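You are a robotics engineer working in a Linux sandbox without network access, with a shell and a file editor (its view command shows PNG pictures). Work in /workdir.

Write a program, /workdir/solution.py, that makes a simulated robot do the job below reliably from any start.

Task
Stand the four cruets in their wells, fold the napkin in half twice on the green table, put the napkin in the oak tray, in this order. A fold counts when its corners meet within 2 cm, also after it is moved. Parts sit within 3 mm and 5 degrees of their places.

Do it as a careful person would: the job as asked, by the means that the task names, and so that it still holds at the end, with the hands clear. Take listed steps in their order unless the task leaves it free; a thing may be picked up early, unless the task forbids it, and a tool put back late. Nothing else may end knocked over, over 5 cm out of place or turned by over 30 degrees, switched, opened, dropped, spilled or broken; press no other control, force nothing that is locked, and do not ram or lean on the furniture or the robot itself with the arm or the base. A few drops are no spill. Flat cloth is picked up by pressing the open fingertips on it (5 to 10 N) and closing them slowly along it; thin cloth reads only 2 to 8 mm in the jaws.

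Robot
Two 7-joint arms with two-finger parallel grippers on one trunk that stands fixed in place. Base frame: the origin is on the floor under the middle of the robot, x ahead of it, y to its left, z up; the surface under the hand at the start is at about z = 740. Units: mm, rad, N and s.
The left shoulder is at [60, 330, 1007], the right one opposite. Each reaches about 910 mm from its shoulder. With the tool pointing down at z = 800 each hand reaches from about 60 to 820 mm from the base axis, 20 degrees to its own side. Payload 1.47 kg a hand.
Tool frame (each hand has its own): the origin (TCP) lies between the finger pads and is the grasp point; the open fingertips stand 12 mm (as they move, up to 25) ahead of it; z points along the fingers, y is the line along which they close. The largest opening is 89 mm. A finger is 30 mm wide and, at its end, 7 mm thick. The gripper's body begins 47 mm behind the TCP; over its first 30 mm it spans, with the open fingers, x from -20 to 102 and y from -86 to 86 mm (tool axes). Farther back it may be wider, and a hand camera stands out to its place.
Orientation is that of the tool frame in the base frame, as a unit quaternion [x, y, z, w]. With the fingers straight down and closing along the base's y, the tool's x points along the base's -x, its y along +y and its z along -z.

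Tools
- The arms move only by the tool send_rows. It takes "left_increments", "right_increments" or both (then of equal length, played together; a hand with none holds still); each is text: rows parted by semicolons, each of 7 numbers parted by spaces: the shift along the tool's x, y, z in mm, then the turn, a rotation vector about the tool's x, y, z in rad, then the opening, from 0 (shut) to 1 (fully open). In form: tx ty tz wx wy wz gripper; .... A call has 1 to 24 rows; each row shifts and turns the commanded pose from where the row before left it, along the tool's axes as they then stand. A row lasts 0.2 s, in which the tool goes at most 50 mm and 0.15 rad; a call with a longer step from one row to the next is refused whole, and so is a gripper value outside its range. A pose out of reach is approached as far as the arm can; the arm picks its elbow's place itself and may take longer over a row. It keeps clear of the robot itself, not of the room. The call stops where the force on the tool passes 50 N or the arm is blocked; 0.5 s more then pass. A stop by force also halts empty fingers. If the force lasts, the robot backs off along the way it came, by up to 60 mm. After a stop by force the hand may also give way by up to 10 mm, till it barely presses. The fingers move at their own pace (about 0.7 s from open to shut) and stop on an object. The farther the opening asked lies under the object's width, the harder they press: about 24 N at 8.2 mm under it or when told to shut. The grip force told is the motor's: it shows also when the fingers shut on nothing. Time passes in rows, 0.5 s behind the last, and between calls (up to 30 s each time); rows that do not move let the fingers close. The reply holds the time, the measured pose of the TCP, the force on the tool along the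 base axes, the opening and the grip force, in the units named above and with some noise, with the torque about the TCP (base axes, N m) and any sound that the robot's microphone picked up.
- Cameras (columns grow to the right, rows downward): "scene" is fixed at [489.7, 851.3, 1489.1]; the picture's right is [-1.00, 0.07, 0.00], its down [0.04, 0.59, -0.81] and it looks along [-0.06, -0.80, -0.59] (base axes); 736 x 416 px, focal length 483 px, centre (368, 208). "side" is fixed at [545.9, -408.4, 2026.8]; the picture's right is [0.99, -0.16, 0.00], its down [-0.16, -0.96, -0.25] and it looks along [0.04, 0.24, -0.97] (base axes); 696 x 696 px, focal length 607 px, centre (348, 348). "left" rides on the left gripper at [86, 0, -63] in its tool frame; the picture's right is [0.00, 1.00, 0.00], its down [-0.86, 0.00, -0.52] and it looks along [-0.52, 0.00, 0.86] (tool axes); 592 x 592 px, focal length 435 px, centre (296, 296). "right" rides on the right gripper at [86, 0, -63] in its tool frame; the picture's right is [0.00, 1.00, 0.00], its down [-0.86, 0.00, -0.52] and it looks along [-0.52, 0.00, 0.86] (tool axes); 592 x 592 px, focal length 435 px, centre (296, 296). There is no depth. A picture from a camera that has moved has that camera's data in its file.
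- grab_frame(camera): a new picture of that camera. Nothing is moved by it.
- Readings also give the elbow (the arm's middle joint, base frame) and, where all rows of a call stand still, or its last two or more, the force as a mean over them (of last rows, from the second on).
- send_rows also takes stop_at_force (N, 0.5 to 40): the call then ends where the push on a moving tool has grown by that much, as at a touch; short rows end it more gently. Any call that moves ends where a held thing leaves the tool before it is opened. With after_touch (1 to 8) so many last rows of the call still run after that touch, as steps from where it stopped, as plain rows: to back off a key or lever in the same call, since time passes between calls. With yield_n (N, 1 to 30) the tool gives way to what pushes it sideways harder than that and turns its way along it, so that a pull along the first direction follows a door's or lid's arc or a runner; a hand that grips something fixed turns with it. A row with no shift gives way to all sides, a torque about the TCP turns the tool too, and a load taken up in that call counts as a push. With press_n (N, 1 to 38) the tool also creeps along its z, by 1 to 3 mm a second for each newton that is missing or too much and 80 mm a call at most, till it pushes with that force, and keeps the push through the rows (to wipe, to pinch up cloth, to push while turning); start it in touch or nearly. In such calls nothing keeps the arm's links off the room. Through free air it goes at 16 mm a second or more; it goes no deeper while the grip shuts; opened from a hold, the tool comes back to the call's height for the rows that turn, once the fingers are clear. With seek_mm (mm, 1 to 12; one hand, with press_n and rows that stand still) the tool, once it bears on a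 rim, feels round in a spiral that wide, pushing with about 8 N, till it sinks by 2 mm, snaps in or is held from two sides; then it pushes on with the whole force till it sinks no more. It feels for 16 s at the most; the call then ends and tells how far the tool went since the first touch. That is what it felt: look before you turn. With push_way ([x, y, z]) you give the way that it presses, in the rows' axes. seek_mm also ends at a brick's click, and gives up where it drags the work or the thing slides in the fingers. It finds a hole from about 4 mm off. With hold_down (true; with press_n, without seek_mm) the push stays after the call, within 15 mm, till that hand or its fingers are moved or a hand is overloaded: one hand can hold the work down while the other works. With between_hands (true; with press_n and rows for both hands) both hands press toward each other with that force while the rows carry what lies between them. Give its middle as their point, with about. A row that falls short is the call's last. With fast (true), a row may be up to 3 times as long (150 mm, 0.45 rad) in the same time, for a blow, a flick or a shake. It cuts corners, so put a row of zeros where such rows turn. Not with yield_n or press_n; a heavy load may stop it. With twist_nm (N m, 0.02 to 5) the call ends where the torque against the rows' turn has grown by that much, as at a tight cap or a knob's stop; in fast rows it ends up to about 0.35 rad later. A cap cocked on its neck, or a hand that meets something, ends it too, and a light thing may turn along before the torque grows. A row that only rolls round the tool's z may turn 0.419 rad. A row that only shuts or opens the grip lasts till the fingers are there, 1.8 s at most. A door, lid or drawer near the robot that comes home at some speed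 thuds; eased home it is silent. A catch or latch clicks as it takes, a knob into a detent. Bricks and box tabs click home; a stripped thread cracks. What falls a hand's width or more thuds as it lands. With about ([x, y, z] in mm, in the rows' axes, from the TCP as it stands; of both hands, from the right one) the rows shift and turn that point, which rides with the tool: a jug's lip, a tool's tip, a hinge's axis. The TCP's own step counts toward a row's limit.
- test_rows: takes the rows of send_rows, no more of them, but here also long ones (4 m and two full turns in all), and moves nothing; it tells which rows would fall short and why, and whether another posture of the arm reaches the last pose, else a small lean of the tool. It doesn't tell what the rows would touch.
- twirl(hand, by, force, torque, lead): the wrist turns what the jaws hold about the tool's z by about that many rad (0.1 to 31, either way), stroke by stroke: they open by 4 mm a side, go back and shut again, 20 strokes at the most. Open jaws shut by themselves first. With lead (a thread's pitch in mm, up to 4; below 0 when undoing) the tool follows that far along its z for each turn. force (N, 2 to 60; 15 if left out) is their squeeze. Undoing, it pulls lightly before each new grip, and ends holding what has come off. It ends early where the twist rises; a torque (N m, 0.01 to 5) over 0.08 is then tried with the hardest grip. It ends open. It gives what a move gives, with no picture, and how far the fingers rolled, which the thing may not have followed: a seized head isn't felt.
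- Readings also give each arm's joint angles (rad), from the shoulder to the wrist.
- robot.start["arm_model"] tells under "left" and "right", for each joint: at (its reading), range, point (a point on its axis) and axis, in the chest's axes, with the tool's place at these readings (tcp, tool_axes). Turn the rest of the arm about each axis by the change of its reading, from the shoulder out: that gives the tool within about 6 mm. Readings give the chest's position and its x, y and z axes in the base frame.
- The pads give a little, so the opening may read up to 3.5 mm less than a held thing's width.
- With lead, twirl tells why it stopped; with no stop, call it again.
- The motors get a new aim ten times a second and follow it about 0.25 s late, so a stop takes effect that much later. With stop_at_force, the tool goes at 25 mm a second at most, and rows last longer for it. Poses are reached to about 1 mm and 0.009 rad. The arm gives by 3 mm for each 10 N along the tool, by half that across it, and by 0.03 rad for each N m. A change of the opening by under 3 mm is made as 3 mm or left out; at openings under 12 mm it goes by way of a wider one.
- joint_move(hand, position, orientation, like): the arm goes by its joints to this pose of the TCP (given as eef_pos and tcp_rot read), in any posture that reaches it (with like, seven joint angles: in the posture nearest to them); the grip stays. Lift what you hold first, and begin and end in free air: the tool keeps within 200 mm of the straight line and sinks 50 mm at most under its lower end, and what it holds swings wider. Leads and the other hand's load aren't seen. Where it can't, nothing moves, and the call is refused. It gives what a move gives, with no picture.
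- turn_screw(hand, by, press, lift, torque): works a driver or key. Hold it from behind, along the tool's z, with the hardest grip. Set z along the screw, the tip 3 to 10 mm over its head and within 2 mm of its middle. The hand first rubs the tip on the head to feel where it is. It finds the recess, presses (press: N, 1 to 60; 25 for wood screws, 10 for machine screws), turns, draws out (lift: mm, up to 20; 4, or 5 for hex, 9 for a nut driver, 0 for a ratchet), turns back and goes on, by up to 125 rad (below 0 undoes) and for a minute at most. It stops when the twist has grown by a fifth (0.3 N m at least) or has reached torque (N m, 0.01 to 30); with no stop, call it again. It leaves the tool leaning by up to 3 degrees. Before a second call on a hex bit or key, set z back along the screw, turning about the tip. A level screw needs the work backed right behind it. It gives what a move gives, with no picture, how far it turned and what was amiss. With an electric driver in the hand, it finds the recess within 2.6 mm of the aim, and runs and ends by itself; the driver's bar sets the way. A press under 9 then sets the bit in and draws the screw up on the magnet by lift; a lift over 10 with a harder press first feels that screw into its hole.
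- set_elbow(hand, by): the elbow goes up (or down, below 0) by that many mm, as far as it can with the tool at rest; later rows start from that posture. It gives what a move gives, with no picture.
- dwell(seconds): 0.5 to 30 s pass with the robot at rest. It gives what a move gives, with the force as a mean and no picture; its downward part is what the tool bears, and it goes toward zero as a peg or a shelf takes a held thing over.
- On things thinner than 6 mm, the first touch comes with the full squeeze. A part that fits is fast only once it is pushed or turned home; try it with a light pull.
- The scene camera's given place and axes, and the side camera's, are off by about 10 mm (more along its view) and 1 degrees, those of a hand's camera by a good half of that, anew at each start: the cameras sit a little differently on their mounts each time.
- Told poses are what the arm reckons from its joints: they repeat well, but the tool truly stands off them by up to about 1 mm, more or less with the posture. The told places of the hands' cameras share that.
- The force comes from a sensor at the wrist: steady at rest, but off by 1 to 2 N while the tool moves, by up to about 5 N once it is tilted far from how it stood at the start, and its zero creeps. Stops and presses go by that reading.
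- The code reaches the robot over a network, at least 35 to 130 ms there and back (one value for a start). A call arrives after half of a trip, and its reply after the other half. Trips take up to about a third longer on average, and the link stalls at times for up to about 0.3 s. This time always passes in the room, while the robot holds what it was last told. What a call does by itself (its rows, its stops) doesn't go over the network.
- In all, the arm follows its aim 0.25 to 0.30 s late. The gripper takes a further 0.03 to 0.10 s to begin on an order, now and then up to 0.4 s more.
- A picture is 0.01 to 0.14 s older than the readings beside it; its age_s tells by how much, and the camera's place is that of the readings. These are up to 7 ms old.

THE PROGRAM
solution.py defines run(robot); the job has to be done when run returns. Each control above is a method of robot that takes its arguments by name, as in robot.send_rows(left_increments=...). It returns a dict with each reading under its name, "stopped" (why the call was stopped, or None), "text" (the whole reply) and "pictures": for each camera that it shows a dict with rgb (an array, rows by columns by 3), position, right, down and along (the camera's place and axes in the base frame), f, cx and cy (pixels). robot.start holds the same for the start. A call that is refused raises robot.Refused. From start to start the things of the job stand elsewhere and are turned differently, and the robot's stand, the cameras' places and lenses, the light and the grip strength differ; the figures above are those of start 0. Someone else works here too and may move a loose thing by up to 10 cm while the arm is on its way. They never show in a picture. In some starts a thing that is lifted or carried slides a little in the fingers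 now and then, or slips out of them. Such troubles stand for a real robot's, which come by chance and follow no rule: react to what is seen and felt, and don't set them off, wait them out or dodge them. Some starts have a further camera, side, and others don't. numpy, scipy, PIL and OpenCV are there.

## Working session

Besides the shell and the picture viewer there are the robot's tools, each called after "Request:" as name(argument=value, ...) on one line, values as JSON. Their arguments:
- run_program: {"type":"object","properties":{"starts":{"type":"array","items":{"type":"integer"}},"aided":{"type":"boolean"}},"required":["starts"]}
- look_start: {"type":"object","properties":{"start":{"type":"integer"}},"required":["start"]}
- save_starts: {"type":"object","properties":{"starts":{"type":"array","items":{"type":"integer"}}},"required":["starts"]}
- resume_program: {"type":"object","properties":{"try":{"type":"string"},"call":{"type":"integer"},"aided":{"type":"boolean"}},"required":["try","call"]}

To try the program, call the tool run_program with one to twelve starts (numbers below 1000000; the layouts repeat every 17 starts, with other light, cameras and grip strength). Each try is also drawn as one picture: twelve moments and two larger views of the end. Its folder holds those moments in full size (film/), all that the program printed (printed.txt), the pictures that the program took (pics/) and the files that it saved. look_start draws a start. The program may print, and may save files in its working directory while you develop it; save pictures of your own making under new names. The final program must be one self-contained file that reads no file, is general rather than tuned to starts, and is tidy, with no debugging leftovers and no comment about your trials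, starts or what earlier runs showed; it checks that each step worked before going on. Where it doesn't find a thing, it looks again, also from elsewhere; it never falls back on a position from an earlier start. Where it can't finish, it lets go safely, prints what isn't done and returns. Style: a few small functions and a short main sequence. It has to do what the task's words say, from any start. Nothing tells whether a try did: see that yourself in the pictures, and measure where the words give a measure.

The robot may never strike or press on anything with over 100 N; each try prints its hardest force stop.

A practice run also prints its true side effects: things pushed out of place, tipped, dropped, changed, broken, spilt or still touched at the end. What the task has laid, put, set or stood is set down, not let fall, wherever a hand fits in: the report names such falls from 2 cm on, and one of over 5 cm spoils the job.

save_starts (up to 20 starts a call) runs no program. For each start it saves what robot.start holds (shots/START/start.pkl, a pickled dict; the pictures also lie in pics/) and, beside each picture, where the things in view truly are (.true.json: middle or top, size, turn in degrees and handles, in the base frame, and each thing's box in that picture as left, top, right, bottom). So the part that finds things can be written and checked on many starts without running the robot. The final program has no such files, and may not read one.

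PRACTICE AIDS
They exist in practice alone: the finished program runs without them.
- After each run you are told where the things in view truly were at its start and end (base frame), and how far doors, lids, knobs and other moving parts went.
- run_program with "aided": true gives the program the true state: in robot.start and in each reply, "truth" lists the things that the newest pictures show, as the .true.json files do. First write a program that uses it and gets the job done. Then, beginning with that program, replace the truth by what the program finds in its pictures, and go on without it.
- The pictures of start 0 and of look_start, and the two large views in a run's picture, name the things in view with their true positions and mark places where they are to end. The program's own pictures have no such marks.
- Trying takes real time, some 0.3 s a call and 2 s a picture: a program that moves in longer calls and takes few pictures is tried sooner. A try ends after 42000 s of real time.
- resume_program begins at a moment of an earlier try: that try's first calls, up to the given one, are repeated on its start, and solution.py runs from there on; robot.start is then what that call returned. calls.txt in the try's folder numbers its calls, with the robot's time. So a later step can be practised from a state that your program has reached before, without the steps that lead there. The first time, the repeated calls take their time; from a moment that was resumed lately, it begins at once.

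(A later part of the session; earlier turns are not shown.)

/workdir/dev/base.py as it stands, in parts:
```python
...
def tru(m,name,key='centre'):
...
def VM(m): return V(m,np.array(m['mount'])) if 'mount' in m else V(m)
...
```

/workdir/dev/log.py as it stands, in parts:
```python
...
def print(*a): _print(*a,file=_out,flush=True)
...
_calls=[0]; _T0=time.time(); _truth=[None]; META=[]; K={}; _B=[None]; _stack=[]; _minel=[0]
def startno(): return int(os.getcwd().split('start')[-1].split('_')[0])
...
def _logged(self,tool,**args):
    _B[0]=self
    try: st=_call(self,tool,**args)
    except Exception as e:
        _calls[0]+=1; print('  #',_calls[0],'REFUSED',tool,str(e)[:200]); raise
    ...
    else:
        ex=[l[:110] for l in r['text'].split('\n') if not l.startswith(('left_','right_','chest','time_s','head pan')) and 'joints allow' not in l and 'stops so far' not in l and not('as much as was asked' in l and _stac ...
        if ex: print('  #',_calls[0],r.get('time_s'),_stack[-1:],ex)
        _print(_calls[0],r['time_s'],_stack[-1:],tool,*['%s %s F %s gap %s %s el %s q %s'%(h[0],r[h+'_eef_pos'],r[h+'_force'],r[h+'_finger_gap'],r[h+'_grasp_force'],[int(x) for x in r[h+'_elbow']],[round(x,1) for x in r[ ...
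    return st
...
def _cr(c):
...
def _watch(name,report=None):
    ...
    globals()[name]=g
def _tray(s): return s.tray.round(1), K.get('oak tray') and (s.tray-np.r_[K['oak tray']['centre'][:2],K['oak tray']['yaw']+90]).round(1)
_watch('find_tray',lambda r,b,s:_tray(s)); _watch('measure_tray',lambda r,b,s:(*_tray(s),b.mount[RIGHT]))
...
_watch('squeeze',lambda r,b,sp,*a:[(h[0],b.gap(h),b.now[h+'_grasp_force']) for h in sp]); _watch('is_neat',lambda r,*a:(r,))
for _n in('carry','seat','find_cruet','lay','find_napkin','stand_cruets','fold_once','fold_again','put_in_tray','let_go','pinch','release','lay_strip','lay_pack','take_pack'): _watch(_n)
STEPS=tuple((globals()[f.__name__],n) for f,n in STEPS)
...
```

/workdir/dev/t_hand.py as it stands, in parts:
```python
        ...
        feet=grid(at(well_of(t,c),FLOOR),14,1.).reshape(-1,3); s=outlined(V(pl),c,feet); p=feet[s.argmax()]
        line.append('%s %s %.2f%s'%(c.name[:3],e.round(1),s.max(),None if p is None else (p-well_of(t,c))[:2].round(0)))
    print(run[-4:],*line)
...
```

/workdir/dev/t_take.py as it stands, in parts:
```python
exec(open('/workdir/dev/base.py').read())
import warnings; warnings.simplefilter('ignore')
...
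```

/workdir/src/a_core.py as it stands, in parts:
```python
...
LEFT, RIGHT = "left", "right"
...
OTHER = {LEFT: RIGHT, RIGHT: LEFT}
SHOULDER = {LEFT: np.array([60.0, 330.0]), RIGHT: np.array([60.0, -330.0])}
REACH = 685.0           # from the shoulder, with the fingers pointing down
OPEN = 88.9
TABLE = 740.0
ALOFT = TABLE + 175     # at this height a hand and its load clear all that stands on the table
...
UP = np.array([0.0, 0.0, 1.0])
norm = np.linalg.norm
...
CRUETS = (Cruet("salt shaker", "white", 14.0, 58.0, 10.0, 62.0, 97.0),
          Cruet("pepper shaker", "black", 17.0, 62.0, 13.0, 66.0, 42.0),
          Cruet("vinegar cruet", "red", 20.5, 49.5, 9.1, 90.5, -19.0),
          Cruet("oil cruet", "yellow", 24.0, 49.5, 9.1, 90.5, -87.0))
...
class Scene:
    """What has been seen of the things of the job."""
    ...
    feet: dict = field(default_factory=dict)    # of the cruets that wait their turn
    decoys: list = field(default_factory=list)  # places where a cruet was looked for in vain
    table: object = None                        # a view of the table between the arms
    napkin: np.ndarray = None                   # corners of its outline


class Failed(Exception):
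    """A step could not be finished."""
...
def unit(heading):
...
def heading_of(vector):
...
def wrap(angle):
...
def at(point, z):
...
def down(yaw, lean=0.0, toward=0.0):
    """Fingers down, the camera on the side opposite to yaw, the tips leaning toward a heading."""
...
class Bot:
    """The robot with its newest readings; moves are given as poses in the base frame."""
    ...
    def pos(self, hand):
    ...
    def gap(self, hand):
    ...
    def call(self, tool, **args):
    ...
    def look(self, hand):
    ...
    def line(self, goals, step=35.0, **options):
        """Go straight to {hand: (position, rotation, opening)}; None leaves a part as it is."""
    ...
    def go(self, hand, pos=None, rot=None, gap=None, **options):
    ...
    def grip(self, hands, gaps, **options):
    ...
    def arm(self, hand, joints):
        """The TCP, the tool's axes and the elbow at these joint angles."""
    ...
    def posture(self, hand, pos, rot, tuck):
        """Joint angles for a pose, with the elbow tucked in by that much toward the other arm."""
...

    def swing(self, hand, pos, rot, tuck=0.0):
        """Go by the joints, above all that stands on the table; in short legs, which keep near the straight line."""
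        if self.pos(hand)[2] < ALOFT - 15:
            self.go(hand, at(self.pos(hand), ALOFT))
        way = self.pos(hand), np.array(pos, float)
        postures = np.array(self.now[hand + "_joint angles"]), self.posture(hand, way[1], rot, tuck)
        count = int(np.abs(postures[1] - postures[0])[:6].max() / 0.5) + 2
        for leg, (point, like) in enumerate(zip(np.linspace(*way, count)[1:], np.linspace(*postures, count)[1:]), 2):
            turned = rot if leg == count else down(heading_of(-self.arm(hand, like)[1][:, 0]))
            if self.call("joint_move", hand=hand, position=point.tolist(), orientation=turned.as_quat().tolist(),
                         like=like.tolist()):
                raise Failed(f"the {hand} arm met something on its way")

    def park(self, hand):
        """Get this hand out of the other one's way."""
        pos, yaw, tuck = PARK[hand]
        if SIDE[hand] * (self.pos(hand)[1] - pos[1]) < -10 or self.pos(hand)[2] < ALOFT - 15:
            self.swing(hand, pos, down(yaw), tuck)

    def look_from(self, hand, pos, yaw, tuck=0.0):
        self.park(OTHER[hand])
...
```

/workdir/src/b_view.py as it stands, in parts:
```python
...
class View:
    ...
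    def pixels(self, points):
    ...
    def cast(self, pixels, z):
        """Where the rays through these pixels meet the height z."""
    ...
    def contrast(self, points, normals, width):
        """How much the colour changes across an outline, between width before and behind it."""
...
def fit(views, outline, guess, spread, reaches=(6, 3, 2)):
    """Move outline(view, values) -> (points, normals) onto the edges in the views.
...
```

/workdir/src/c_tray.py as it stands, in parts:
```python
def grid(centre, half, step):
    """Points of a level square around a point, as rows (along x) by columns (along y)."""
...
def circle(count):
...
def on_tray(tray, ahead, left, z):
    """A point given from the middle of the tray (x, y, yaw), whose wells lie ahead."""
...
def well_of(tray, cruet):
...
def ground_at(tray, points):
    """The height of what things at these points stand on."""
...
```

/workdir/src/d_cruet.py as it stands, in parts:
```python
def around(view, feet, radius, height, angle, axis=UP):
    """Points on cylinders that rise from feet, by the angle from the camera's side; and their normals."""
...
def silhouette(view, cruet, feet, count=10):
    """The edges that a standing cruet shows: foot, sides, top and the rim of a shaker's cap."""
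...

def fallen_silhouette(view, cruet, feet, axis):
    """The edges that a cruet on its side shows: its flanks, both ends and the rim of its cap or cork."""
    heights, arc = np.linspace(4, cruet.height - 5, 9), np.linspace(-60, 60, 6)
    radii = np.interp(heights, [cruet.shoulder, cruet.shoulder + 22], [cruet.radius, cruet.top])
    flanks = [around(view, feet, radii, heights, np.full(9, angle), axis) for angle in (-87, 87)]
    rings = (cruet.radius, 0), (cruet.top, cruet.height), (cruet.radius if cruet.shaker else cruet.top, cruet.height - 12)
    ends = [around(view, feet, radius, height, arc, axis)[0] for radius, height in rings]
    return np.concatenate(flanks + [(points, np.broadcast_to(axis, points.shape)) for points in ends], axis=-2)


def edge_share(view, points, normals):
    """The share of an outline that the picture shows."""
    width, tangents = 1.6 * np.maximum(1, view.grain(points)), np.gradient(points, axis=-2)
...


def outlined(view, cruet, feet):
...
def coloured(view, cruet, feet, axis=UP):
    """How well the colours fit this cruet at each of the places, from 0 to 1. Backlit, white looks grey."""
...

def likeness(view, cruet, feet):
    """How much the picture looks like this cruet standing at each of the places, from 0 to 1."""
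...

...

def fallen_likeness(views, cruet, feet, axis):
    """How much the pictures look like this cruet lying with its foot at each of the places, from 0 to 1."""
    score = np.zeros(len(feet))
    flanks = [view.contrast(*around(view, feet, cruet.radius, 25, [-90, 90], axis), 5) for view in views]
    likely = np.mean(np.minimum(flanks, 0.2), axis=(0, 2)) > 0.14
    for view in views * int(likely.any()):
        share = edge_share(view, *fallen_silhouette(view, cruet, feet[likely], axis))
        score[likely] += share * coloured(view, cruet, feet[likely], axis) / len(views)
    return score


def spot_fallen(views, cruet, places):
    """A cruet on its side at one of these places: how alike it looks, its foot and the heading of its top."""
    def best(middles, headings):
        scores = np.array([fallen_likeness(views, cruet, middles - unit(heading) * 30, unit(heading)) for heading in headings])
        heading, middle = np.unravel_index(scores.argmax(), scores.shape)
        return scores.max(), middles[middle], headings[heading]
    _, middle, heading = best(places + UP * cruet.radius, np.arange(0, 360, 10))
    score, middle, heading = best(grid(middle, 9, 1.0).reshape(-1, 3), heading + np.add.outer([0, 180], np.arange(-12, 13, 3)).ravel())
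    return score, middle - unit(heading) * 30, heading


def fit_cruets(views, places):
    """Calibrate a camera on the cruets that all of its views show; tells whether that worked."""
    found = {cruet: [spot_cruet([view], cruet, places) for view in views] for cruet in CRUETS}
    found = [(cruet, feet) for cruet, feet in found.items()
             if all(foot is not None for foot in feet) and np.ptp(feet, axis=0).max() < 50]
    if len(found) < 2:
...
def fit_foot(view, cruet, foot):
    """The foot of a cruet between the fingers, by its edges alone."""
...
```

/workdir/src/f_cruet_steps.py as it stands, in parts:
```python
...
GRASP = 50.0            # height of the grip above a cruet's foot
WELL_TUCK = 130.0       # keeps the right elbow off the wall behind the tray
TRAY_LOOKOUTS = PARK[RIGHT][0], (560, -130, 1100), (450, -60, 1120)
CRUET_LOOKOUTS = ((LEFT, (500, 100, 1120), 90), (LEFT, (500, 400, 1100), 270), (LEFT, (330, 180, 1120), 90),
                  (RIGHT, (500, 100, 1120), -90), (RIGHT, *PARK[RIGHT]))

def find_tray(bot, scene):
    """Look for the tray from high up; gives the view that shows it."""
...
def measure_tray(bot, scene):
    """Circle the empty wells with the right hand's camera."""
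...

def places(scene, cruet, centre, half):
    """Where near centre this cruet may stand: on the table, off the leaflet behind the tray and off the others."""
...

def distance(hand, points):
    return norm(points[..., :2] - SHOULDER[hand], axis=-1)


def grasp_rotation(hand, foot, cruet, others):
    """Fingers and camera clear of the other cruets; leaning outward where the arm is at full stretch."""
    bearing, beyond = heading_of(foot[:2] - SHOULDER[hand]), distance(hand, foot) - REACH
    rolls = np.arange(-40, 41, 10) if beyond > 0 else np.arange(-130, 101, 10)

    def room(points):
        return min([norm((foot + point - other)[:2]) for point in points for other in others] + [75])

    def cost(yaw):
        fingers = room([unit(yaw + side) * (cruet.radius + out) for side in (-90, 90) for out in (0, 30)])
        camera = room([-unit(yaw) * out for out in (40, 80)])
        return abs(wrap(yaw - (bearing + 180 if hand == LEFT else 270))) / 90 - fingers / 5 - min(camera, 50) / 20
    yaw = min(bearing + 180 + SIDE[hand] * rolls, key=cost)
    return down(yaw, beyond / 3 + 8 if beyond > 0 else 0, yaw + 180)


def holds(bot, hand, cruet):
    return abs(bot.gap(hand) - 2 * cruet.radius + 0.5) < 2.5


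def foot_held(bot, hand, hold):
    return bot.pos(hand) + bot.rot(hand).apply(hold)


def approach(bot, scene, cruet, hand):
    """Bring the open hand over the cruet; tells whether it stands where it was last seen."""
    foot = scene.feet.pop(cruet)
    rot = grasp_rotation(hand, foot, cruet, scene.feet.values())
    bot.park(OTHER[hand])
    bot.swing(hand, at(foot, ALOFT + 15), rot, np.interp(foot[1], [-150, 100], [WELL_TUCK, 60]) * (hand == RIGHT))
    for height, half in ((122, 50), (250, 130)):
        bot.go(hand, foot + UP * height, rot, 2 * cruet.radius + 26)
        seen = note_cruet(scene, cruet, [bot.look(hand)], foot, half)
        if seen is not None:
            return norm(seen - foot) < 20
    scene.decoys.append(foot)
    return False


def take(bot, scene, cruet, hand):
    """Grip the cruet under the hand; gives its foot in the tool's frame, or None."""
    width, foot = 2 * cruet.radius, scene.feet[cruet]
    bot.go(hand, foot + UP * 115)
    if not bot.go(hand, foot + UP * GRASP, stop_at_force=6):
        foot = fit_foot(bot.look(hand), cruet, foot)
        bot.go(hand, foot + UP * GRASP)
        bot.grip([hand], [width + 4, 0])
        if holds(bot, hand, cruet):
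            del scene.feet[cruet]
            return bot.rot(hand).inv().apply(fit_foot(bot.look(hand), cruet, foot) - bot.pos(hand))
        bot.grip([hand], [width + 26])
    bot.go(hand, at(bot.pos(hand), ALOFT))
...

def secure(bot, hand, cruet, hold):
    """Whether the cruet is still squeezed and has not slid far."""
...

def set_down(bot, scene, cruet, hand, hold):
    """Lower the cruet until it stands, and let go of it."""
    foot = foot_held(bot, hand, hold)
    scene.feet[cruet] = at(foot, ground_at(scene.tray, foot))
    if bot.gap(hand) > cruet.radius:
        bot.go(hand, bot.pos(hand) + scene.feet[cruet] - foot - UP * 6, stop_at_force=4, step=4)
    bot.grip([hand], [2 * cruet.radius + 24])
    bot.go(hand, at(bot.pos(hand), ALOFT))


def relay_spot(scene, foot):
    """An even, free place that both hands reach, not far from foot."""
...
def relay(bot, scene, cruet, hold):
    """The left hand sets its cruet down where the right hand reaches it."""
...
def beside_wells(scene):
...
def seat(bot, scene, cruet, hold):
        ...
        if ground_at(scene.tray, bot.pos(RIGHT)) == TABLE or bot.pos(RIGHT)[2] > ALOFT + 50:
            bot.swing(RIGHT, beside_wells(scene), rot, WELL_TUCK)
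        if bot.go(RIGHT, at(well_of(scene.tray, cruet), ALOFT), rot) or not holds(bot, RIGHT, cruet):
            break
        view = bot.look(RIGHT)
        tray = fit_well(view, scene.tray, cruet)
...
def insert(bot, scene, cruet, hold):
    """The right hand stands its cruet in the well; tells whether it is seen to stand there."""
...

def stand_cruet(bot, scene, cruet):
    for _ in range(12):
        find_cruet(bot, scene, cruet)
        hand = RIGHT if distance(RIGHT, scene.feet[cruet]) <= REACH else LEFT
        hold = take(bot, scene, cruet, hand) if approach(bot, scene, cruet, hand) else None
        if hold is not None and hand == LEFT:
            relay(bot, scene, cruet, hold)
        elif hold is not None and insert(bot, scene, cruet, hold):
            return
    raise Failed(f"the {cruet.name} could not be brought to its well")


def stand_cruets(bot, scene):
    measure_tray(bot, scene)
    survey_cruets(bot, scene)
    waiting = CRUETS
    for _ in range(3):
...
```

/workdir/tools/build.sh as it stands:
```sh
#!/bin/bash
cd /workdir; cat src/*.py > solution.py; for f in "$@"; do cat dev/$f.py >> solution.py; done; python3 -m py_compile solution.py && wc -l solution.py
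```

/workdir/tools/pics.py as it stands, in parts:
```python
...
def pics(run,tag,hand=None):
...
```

```bash
cd /workdir; cat > dev/t_fall.py <<'E'
exec(open('/workdir/dev/base.py').read())
import warnings; warnings.simplefilter('ignore')
ims=[]
for d in sorted(glob.glob('/workdir/runs/020_*')):
  run=d.split('/')[-1]; M=[m for m in pics(run,'') if m['tag'].startswith(('fall','all'))]
  T=[t for m in pics(run,'') for t in m['truth'] if t['name']=='oak tray' and 'centre' in t][0]; sc=Scene(tray=np.r_[T['centre'][:2],0.])
  for a,b in zip(M[::2],M[1::2]):
    if a['tag'].startswith('all') and len(sys.argv)<2: continue
    for c in CRUETS:
      if a['tag'].startswith('fall') and c.name[:3] not in a['tag']: continue
      t=tru(b,c.name) or tru(a,c.name); vs=[VM(a),VM(b)]; mid=at(np.mean([v.cast(v.centre,TABLE) for v in vs],axis=0),TABLE)
      if a['tag'].startswith('fall') and t: mid=at(np.array(t['centre'])+np.r_[np.random.uniform(-50,50,2),0],TABLE)
      t0=time.time(); P=grid(mid,180,4.0).reshape(-1,3); s,f,h=spot_fallen(vs,c,P); t1=time.time()-t0
      up=np.mean([likeness(v,c,grid(mid,180,3.).reshape(-1,3)) for v in vs],axis=0).max()
      e=norm((f+unit(h)*c.height/2-t['centre'])[:2]) if t else -1
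      print(run[-4:],a['call'],a['tag'][:8],c.name[:3],'lying %.2f up %.2f err %.1f h %d'%(s,up,e,h),t and t['tilt'],t and np.round(np.array(t['centre'])-mid)[:2],'%.1fs'%t1)
      if a['tag'].startswith('fall'):
        for m,v in zip((a,b),vs):
          im=cv2.imread(m['file']); cx,cy=v.pixels(f+unit(h)*c.height/2); im=cv2.warpAffine(im,np.float32([[1.5,0,100-1.5*cx],[0,1.5,100-1.5*cy]]),(200,200))
          for p in v.pixels(fallen_silhouette(v,c,f,unit(h))[0]): cv2.circle(im,tuple(int(x) for x in (p-[cx,cy])*1.5+100.5),1,(255,0,255),-1)
          cv2.putText(im,'%s %s %.2f'%(run[-4:],c.name[:3],s),(2,12),0,.45,(0,255,255)); ims.append(im)
while len(ims)%8: ims.append(ims[0]*0)
cv2.imwrite('v/a.png',np.vstack([np.hstack(ims[i:i+8]) for i in range(0,len(ims),8)]))
E
time python3 dev/t_fall.py; grep -hE "REFUSED|Error|  #" runs/020_*/log.txt | cut -c1-200
```

```text
3196 48 fall:sal sal lying 0.78 up 0.36 err 1.4 h 180 90 [-14. -30.] 1.3s
3196 68 fall:oil oil lying 0.75 up 0.32 err 1.5 h 177 90 [  4. -29.] 1.5s
3196 89 fall:vin vin lying 0.74 up 0.33 err 2.1 h 157 90 [-48.  23.] 1.4s
3196 113 fall:pep pep lying 0.70 up 0.42 err 0.7 h 280 90 [-12.  10.] 1.7s
3197 48 fall:pep pep lying 0.69 up 0.38 err 1.1 h 63 90 [ -1. -46.] 1.4s
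3197 73 fall:sal sal lying 0.73 up 0.36 err 2.0 h 366 90 [ 25. -26.] 1.6s
3197 95 fall:oil oil lying 0.70 up 0.52 err 0.3 h 293 90 [14. 28.] 1.5s
3197 116 fall:vin vin lying 0.79 up 0.33 err 0.8 h 180 90 [-2. 43.] 1.3s
3198 51 fall:pep pep lying 0.77 up 0.40 err 0.8 h 267 90 [-48. -20.] 1.0s
3198 73 fall:vin vin lying 0.81 up 0.14 err 0.7 h 183 90 [-15.   1.] 1.0s
3198 94 fall:oil oil lying 0.71 up 0.26 err 2.2 h 156 90 [47.  5.] 1.3s
3198 115 fall:sal sal lying 0.50 up 0.77 err 130.1 h 83 0 [-35.  22.] 1.5s
3199 58 fall:oil oil lying 0.74 up 0.24 err 2.6 h 160 90 [6. 7.] 1.3s
3199 78 fall:vin vin lying 0.75 up 0.27 err 1.7 h 207 90 [ -5. -12.] 1.7s
3199 102 fall:sal sal lying 0.79 up 0.34 err 1.1 h 257 90 [17. 43.] 1.5s
3201 52 fall:pep pep lying 0.81 up 0.44 err 1.3 h 200 90 [43.  9.] 1.6s
3201 72 fall:sal sal lying 0.77 up 0.27 err 2.4 h 157 90 [28.  1.] 1.2s
3201 98 fall:vin vin lying 0.73 up 0.43 err 0.7 h 314 90 [-17.  38.] 1.7s
3201 121 fall:oil oil lying 0.66 up 0.39 err 2.8 h 266 90 [ -3. -48.] 1.5s
3203 52 fall:vin vin lying 0.79 up 0.34 err 1.8 h 183 90 [ 6. 17.] 1.7s
3203 78 fall:oil oil lying 0.70 up 0.37 err 2.8 h 7 90 [14. -7.] 2.1s
3203 99 fall:pep pep lying 0.72 up 0.43 err 3.0 h 313 90 [-34. -25.] 1.5s
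3203 122 fall:sal sal lying 0.82 up 0.30 err 2.5 h 197 90 [-25.  42.] 1.4s
3206 51 fall:oil oil lying 0.75 up 0.46 err 1.1 h 197 90 [ 23. -33.] 1.5s
3206 75 fall:vin vin lying 0.70 up 0.34 err 1.6 h 283 90 [-31.   5.] 1.4s
3206 97 fall:pep pep lying 0.85 up 0.30 err 1.3 h 220 90 [13. -6.] 1.3s
3206 121 fall:sal sal lying 0.76 up 0.47 err 1.4 h 254 90 [26. 25.] 1.6s
3208 58 fall:pep pep lying 0.86 up 0.44 err 0.2 h 160 90 [32.  5.] 1.1s
3208 78 fall:vin vin lying 0.37 up 0.33 err 162.4 h 277 90 [-20.  20.] 1.3s
3208 102 fall:sal sal lying 0.71 up 0.36 err 1.4 h 250 90 [20.  1.] 1.3s
3208 126 fall:oil oil lying 0.73 up 0.34 err 2.2 h 160 90 [-39.  42.] 1.3s
  # 108 173.4 [] ['left hand out of reach, approached as far as the arm can: row 4 (row 4: joint 4 at its end (1 is at the should']
  # 109 174.2 [] ["left hand out of reach, approached as far as the arm can: row 1 (row 1: the arm would meet the robot's body; s"]
KeyError: Cruet(name='pepper shaker', colour='black', radius=17.0, shoulder=62.0, top=13.0, height=66.0, well=42.0)
  # 70 109.2 [] ['right hand out of reach, approached as far as the arm can: row 6 (row 6: the arm is stretched; short by 1.0 mm']
  # 73 112.8 [] ['right hand out of reach, approached as far as the arm can: row 2 (row 2: the arm is stretched; short by 29.0 m']
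  # 93 144.6 [] ['right hand out of reach, approached as far as the arm can: row 5 (row 5: the arm is stretched; short by 0.0 mm']
  # 74 112.1 [] ['heard: thud']
real	0m52.706s
user	0m52.343s
sys	0m0.888s
```

View /workdir/v/a.png

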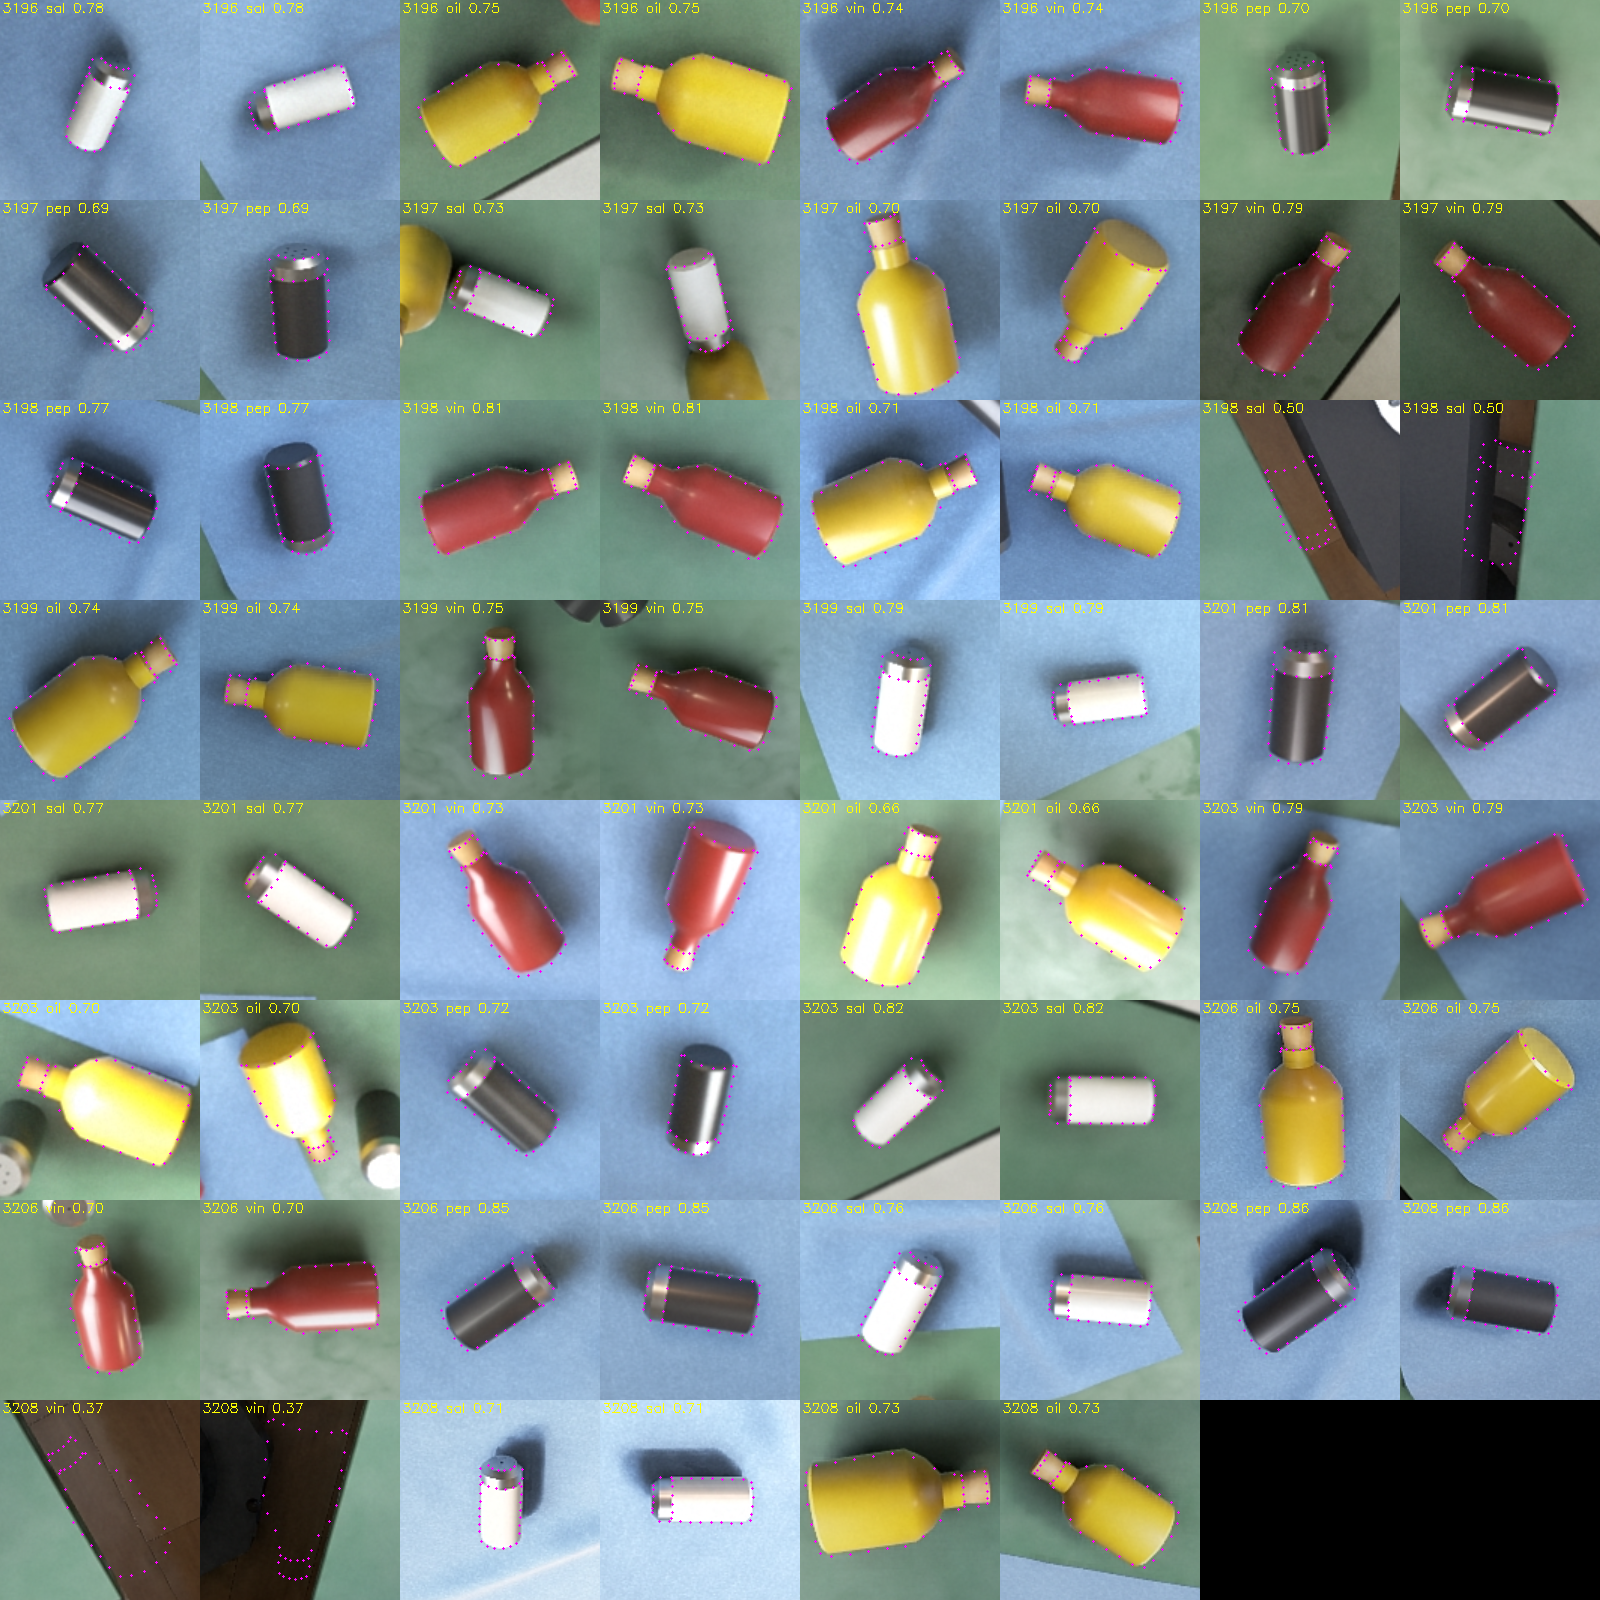

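```bash
cd /workdir; cat > dev/t_fall2.py <<'E'
exec(open('/workdir/dev/base.py').read())
import warnings; warnings.simplefilter('ignore')
R=[];F=[];X=[]
for d in sorted(glob.glob('/workdir/runs/020_*')):
  run=d.split('/')[-1]; M=[m for m in pics(run,'') if m['tag'].startswith(('fall','all'))]
  for a,b in zip(M[::2],M[1::2]):
    vs=[VM(a),VM(b)]
    for c in CRUETS:
      t=tru(b,c.name)
      if not t or not tru(a,c.name) or t['centre'][2]<700: continue
      mid=at(t['centre'],TABLE); px=[v.pixels(mid) for v in vs]
      if min(p.min() for p in px)<50 or max(p[0] for p in px)>540 or max(p[1] for p in px)>450: continue
      s,f,h=spot_fallen(vs,c,grid(mid,48,4.0).reshape(-1,3)); up=np.mean([likeness(v,c,grid(mid,48,3.).reshape(-1,3)) for v in vs],axis=0).max()
      if t['tilt']<20: R.append((s,up))
      else:
        m2=grid(f+unit(h)*c.height,9,1.).reshape(-1,3); fl=max(fallen_likeness(vs,c,m2,unit(h+180+k)).max() for k in(-3,0,3)); F.append((s,up,s-fl))
        if s-fl<.1 or s<.62: print(run,a['call'],c.name,'%.2f %.2f %.2f'%F[-1])
      for o in CRUETS:
        if o!=c and o.shaker==c.shaker:
          X.append(spot_fallen(vs,o,grid(mid,20,4.0).reshape(-1,3))[0])
R=np.array(R);F=np.array(F); print('upright',len(R),'lying max',np.sort(R[:,0])[-5:],'up min',np.sort(R[:,1])[:5]); print('lying',len(F),np.sort(F[:,0])[:5],np.sort(F[:,1])[-5:],np.sort(F[:,2])[:5]); print('other',np.sort(X)[-8:])
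E
time python3 dev/t_fall2.py
```

```text
020_start3196 113 oil cruet 0.59 0.31 0.21
020_start3197 48 pepper shaker 0.70 0.42 0.05
020_start3197 73 salt shaker 0.74 0.37 0.07
020_start3197 95 pepper shaker 0.74 0.33 0.06
020_start3199 102 pepper shaker 0.71 0.27 0.08
020_start3201 72 salt shaker 0.78 0.26 0.08
020_start3203 99 pepper shaker 0.73 0.39 0.10
020_start3203 134 pepper shaker 0.70 0.46 0.07
020_start3206 121 salt shaker 0.75 0.35 0.07
020_start3206 129 salt shaker 0.78 0.43 0.09
upright 18 lying max [0.49 0.5  0.54 0.55 0.57] up min [0.54 0.65 0.66 0.68 0.68]
lying 82 [0.59 0.63 0.65 0.65 0.66] [0.48 0.49 0.51 0.51 0.58] [0.05 0.06 0.07 0.07 0.07]
other [0.61 0.61 0.63 0.63 0.64 0.64 0.65 0.67]
real	2m53.494s
user	2m53.393s
sys	0m0.208s
```

```bash
cd /workdir; python3 - <<'E'
s=open('src/a_core.py').read()
s=s.replace('''    decoys: list = field(default_factory=list)  # places where a cruet was looked for in vain
''','')
old=s[s.index('    def swing('):s.index('    def park(')]
s=s.replace(old,'''    def swing(self, hand, pos, rot, tuck=0.0):
        """Go by the joints, above all that stands on the table, in short legs that keep near the straight line.

        Gives why it was stopped where a load has slipped out, or None."""
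        if self.pos(hand)[2] < ALOFT - 15 and self.go(hand, at(self.pos(hand), ALOFT)) and self.asked[hand] == 0:
            return "slipped"
        way = self.pos(hand), np.array(pos, float)
        postures = np.array(self.now[hand + "_joint angles"]), self.posture(hand, way[1], rot, tuck)
        count = int(np.abs(postures[1] - postures[0])[:6].max() / 0.5) + 2
        for leg, (point, like) in enumerate(zip(np.linspace(*way, count)[1:], np.linspace(*postures, count)[1:]), 2):
            turned = rot if leg == count else down(heading_of(-self.arm(hand, like)[1][:, 0]))
            stopped = self.call("joint_move", hand=hand, position=point.tolist(),
                                orientation=turned.as_quat().tolist(), like=like.tolist())
            if stopped and "left the tool" not in stopped:
                raise Failed(f"the {hand} arm met something on its way")
            if stopped:
                return stopped
        return None

''')
s=s.replace('''        Gives why it was stopped where a load has slipped out, or None."""
        if self.pos(hand)[2] < ALOFT - 15 and self.go(hand, at(self.pos(hand), ALOFT)) and self.asked[hand] == 0:
            return "slipped"
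''','''        It ends early where a load slips out, and then gives the reason."""
        if self.pos(hand)[2] < ALOFT - 15:
            self.go(hand, at(self.pos(hand), ALOFT))
''')
open('src/a_core.py','w').write(s)

s=open('src/d_cruet.py').read()
old=s[s.index('def likeness'):s.index('def fallen_likeness')]
s=s.replace(old,'''def likeness(views, cruet, feet):
    """How much the pictures look like this cruet standing at each of the places, from 0 to 1."""
    score = np.zeros(len(feet))
    for view in views:
        top = view.contrast(*around(view, feet, cruet.top + 1, cruet.height, np.arange(8) * 45), 5)
        likely = top.mean(axis=-1) > 0.1
        if likely.any():
            score[likely] += outlined(view, cruet, feet[likely]) * coloured(view, cruet, feet[likely])
    return score / len(views)


def spot_cruet(views, cruet, feet):
    """The foot of a cruet that stands at or near one of these places. None if it is not seen."""
    score = likeness(views, cruet, feet)
    if score.max(initial=0) < 0.56 - 0.06 * len(views):
        return None
    return fit(views, lambda view, foot: silhouette(view, cruet, foot), feet[score.argmax()], np.array([4, 4, 0.01]))[0]


''')
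old=s[s.index('def fallen_likeness'):s.index('def fit_cruets')]
s=s.replace(old,'''def fallen_likeness(views, cruet, feet, axis):
    """How much the pictures look like this cruet lying with its foot at each of the places, from 0 to 1."""
    score = np.zeros(len(feet))
    flanks = [view.contrast(*around(view, feet, cruet.radius, 25, [-90, 90], axis), 5) for view in views]
    likely = np.mean(np.minimum(flanks, 0.2), axis=(0, 2)) > 0.14
    if likely.any():
        for view in views:
            share = edge_share(view, *fallen_silhouette(view, cruet, feet[likely], axis))
            score[likely] += share * coloured(view, cruet, feet[likely], axis)
    return score / len(views)


def spot_fallen(views, cruet, places):
    """The foot and the heading of the top of a cruet that lies at one of these places. None if none lies there."""
    def best(middles, headings):
        scores = np.array([fallen_likeness(views, cruet, middles - unit(way) * 30, unit(way)) for way in headings])
        way, middle = np.unravel_index(scores.argmax(), scores.shape)
        return scores.max(), middles[middle], headings[way]
    _, middle, heading = best(places + UP * cruet.radius, np.arange(0, 360, 10))
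    either_way = np.add.outer([heading, heading + 180], np.arange(-12, 13, 3)).ravel()
    score, middle, heading = best(grid(middle, 9, 1.0).reshape(-1, 3), either_way)
    if score < max(0.55, likeness(views, cruet, places).max()):
        return None
    return middle - unit(heading) * 30, heading


''')
old=s[s.index('def fallen_silhouette'):s.index('def edge_share')]
s=s.replace(old,'''def fallen_silhouette(view, cruet, feet, axis):
    """The edges that a cruet on its side shows: its flanks, both ends and the rim of its cap or cork."""
    heights = np.linspace(4, cruet.height - 5, 9)
    radii = np.interp(heights, [cruet.shoulder, cruet.shoulder + 22], [cruet.radius, cruet.top])
    flanks = [around(view, feet, radii, heights, np.full(9, angle), axis) for angle in (-87, 87)]
    rim = (cruet.radius, cruet.height - 12, 12) if cruet.shaker else (cruet.top, cruet.height - 12, 5)
    rings = [around(view, feet, radius, height, np.linspace(-60, 60, count), axis)[0]
             for radius, height, count in ((cruet.radius, 0, 6), (cruet.top, cruet.height, 5), rim)]
    return np.concatenate(flanks + [(points, np.broadcast_to(axis, points.shape)) for points in rings], axis=-2)


''')
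open('src/d_cruet.py','w').write(s)

s=open('src/f_cruet_steps.py').read()
old=s[s.index('CRUET_LOOKOUTS = '):s.index('def find_tray')]
s=s.replace(old,'''CRUET_LOOKOUTS = ((500, 100, 1120), 90), ((500, 400, 1100), 270)
SEARCH = (400, 300), (650, 300), (450, 20), (700, 20)


''')
old=s[s.index('def places'):s.index('def grasp_rotation')]
s=s.replace(old,'''def distance(hand, points):
    return norm(points[..., :2] - SHOULDER[hand], axis=-1)


def hand_for(point):
    return RIGHT if distance(RIGHT, point) <= REACH else LEFT


def tuck_for(hand, point):
    return np.interp(point[1], [-150, 100], [WELL_TUCK, 60]) * (hand == RIGHT)


def room(points, others):
    """How far the nearest of the other cruets stands from these points, as far as that matters."""
    return min([norm((point - other)[:2]) for point in points for other in others] + [75])


def places(scene, cruet, centre, half):
    """Where near centre this cruet may stand: on the table, off the leaflet behind the tray and off the others."""
    feet = grid(at(centre, 0), half, 3.0).reshape(-1, 3)
    feet[:, 2] = ground_at(scene.tray, feet)
    ahead, left = (feet[:, :2] - scene.tray[:2]).T
    free = (ahead > -200) & (left > -130) & ((ahead < 250) | (left > 300)) & (distance(LEFT, feet) < 1100)
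    for other in [foot for which, foot in scene.feet.items() if which != cruet]:
        free &= norm((feet - other)[:, :2], axis=1) > 25
    return feet[free]


def note_cruet(scene, cruet, views, centre, half):
    """Look for a standing cruet near centre; gives its foot, which the scene keeps, or None."""
    foot = spot_cruet(views, cruet, places(scene, cruet, centre, half))
    if foot is not None:
        scene.feet[cruet] = foot
    return foot


def survey_cruets(bot, scene):
    """See the cruets from both sides with the left hand's camera, which calibrates it too."""
    views = [bot.look_from(LEFT, *lookout) for lookout in CRUET_LOOKOUTS]
    middle = np.mean([view.eye for view in views], axis=0)
    fit_cruets(views, places(scene, None, middle, 330))
    for some in (views, views[:1], views[1:]):
        for cruet in reversed(CRUETS):
            if cruet not in scene.feet:
                note_cruet(scene, cruet, some, middle, 330)
    scene.table = views[0]


def look_around(bot, scene, place):
    """Two views of a place, from either side of the arm's way to it."""
    hand = hand_for(place)
    bearing = heading_of(place[:2] - SHOULDER[hand])
    middle = at(SHOULDER[hand], 1050) + unit(bearing) * np.clip(distance(hand, place) - 40, 260, 540)
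    middle[1] = max(middle[1], scene.tray[1] + 130)
    spots = [middle + unit(bearing + turn) * 90 for turn in (-90, 90)]
    return [bot.look_from(hand, spot, heading_of(place - spot), tuck_for(hand, spot)) for spot in spots]


def take_fallen(bot, cruet, hand, point, rot):
    """Grip a lying cruet and lift it; tells whether the hand holds it."""
    bot.park(OTHER[hand])
    bot.swing(hand, at(point, ALOFT), rot, tuck_for(hand, point))
    bot.go(hand, point + UP * 70, rot, 2 * cruet.radius + 20)
    if not bot.go(hand, point, stop_at_force=6):
        bot.grip([hand], [2 * cruet.radius + 4, 0])
    if not holds(bot, hand, cruet):
        bot.grip([hand], [2 * cruet.radius + 20])
    bot.go(hand, at(point, ALOFT))
    return holds(bot, hand, cruet)


def put_fallen(bot, cruet, hand, point, rot):
    """Bring the held cruet to the table and let go of it; tells whether it stayed in the fingers until then."""
    kept = not (bot.swing(hand, at(point, ALOFT), rot, tuck_for(hand, point)) or bot.go(hand, point + UP * 25, rot))
    if holds(bot, hand, cruet):
        bot.go(hand, point - UP * 10, stop_at_force=3, step=4)
    bot.grip([hand], [2 * cruet.radius + 4, 2 * cruet.radius + 20])
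    bot.go(hand, at(bot.pos(hand), ALOFT))
    return kept


def stand_up(bot, scene, cruet, foot, heading):
    """Lay a fallen cruet in a free lane, take it aslant there and tip it upright; gives the place in the lane."""
    hand, point = hand_for(foot), foot + unit(heading) * 36 + UP * (33 - cruet.radius)
    others = [*scene.feet.values(), *(well_of(scene.tray, other) for other in CRUETS)]
    lane = np.array([490, max(range(-120, 21, 20), key=lambda y: min(abs(y - other[1]) for other in others)), TABLE + 33])

    def cost(yaw):
        roll = abs(wrap(yaw + 180 - heading_of(point[:2] - SHOULDER[hand])))
        return max(roll, 120) - 2 * room([point - unit(yaw) * out for out in (50, 90)], others)
    yaw = min(heading, heading + 180, key=cost)
    if (take_fallen(bot, cruet, hand, point, down(yaw)) and put_fallen(bot, cruet, hand, lane, down(yaw - heading))
            and take_fallen(bot, cruet, RIGHT, lane, down(180, 30, 180))):
        put_fallen(bot, cruet, RIGHT, lane + UP * 3, down(180, 60, 0))
    return lane


def find_cruet(bot, scene, cruet, near):
    """Search the table for a cruet, beginning near a point, and stand it up if it has fallen over."""
    waiting = [at(place, TABLE) for place in (near, *SEARCH, scene.tray)]
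    for _ in range(14):
        place = waiting.pop(0)
        views = look_around(bot, scene, place)
        fallen = spot_fallen(views, cruet, places(scene, cruet, place, 180))
        if fallen is not None:
            waiting[:0] = stand_up(bot, scene, cruet, *fallen), place
        elif note_cruet(scene, cruet, views, place, 180) is not None:
            return
        if not waiting:
            break
    raise Failed(f"the {cruet.name} is not to be seen standing anywhere")


''')
s=s.replace('''    def room(points):
        return min([norm((foot + point - other)[:2]) for point in points for other in others] + [75])

    def cost(yaw):
        fingers = room([unit(yaw + side) * (cruet.radius + out) for side in (-90, 90) for out in (0, 30)])
        camera = room([-unit(yaw) * out for out in (40, 80)])
''','''    def cost(yaw):
        fingers = room([foot + unit(yaw + side) * (cruet.radius + out) for side in (-90, 90) for out in (0, 30)], others)
        camera = room([foot - unit(yaw) * out for out in (40, 80)], others)
''')
old=s[s.index('def approach'):s.index('def secure')]
s=s.replace(old,'''def approach(bot, scene, cruet, hand):
    """Bring the open hand over the cruet; tells whether it stands where it was last seen."""
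    foot = scene.feet.pop(cruet)
    rot = grasp_rotation(hand, foot, cruet, scene.feet.values())
    bot.park(OTHER[hand])
    bot.swing(hand, at(foot, ALOFT + 15), rot, tuck_for(hand, foot))
    bot.go(hand, foot + UP * 122, rot, 2 * cruet.radius + 26)
    seen = note_cruet(scene, cruet, [bot.look(hand)], foot, 50)
    return seen is not None and norm(seen - foot) < 20


def take(bot, scene, cruet, hand):
    """Grip the cruet under the hand; gives its foot in the tool's frame, or None."""
    width, foot = 2 * cruet.radius, scene.feet.pop(cruet)
    bot.go(hand, foot + UP * 115)
    if not bot.go(hand, foot + UP * GRASP, stop_at_force=6):
        foot = fit_foot(bot.look(hand), cruet, foot)
        if not bot.go(hand, foot + UP * GRASP, stop_at_force=6):
            bot.grip([hand], [width + 4, 0])
        if holds(bot, hand, cruet):
            return bot.rot(hand).inv().apply(fit_foot(bot.look(hand), cruet, foot) - bot.pos(hand))
        bot.grip([hand], [width + 26])
    bot.go(hand, at(bot.pos(hand), ALOFT))
    return None


''')
old=s[s.index('def set_down'):s.index('def relay_spot')]
s=s.replace(old,'''def set_down(bot, scene, cruet, hand, hold):
    """Lower the cruet, if it is still between the fingers, until it stands; and let go."""
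    if bot.gap(hand) > cruet.radius:
        foot = foot_held(bot, hand, hold)
        scene.feet[cruet] = at(foot, ground_at(scene.tray, foot))
        bot.go(hand, bot.pos(hand) + scene.feet[cruet] - foot - UP * 6, stop_at_force=4, step=4)
    bot.grip([hand], [2 * cruet.radius + 24])
    bot.go(hand, at(bot.pos(hand), ALOFT))


''')
s=s.replace('''            bot.swing(RIGHT, beside_wells(scene), rot, WELL_TUCK)
        if bot.go(RIGHT, at(well_of(scene.tray, cruet), ALOFT), rot) or not holds(bot, RIGHT, cruet):
            break
''','''            bot.swing(RIGHT, beside_wells(scene), rot, WELL_TUCK)
        if not holds(bot, RIGHT, cruet) or bot.go(RIGHT, at(well_of(scene.tray, cruet), ALOFT), rot):
            break
''')
old=s[s.index('def stand_cruet('):s.index('def stand_cruets')]
s=s.replace(old,'''def stand_cruet(bot, scene, cruet):
    near = SEARCH[0]
    for _ in range(12):
        if cruet not in scene.feet:
            find_cruet(bot, scene, cruet, near)
        hand = hand_for(scene.feet[cruet])
        hold = take(bot, scene, cruet, hand) if approach(bot, scene, cruet, hand) else None
        if hold is not None and hand == LEFT:
            relay(bot, scene, cruet, hold)
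        elif hold is not None and insert(bot, scene, cruet, hold):
            return
        near = bot.pos(hand)
    raise Failed(f"the {cruet.name} could not be brought to its well")


''')
open('src/f_cruet_steps.py','w').write(s)

s=open('dev/log.py').read()
s=s.replace("for _n in('carry',","_watch('spot_fallen',lambda r,v,c,p:(c.name[:3],r,*_cr(c))); _watch('take_fallen',lambda r,b,c,h,p,ro:(h,r,b.gap(h),b.now[h+'_joint angles'])); _watch('put_fallen',lambda r,b,c,h,p,ro:(h,r,p))\nfor _n in('look_around','carry',")
s=s.replace("in('sink','set_down'))]","in('sink','set_down','put_fallen:sal','put_fallen:pep','put_fallen:vin','put_fallen:oil'))]")
open('dev/log.py','w').write(s)
E
cat > dev/e14.py <<'E'


def _run(robot):
    rng=np.random.default_rng(startno())
    bot,scene=Bot(robot),Scene(); measure_tray(bot,scene); survey_cruets(bot,scene)
    for i,c in enumerate(CRUETS):
        for _ in range(3):
            if c not in scene.feet: find_cruet(bot,scene,c,bot.pos(hand))
            hand = hand_for(scene.feet[c])
            hold = take(bot, scene, c, hand) if approach(bot, scene, c, hand) else None
            if hold is not None: break
        far=rng.random()<.4 or bot.pos(hand)[1]>scene.tray[1]+660 or bot.pos(hand)[0]>690 or bot.pos(hand)[0]<scene.tray[0]-120
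        goal=on_tray(scene.tray,rng.uniform(-90,60),rng.uniform(200,400) if hand==RIGHT else 480,790) if far else bot.pos(hand)
        bot.go(hand,at(bot.pos(hand),ALOFT if far else 810))
        if far: bot.go(hand,at(goal,ALOFT))
        toward=heading_of(bot.rot(hand).apply([1,0,0]))+rng.uniform(-50,50)
        bot.go(hand,None,Rot.from_rotvec(unit(toward-90)*np.radians(50))*bot.rot(hand)); bot.go(hand,at(goal,800))
        bot.grip([hand],[OPEN]*4); place=bot.pos(hand); bot.go(hand,at(place,ALOFT)); bot.go(hand,None,down(heading_of(-bot.rot(hand).apply([1,0,0]))))
        print('TOPPLED',c.name)
        find_cruet(bot,scene,c,place); stand_cruet(bot,scene,c)
E
tools/build.sh log e14; sed -i 's/np.mean(\[likeness(v,c,grid(mid,48,3.).reshape(-1,3)) for v in vs\],axis=0).max()/likeness(vs,c,grid(mid,48,3.).reshape(-1,3)).max()/' dev/t_fall2.py; grep -n '"stopped"\|stopped' runs/019_start3189/calls.txt | head -3
```

```text
1192 solution.py
```

```bash
cd /workdir; sed -i 's/((ahead < 250) | (left > 300))/((ahead < 250) | (left > 380))/' src/f_cruet_steps.py; python3 - <<'E'
s=open('/workdir/dev/log.py').read()
s=s.replace("        if ex: print('  #',_calls[0],r.get('time_s'),_stack[-1:],ex)","        if ex: print('  #',_calls[0],r.get('time_s'),_stack[-1:],ex,'ST=%s'%str(st)[:60] if st else '')")
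open('/workdir/dev/log.py','w').write(s)
E
tools/build.sh log e14
```

```text
1192 solution.py
```

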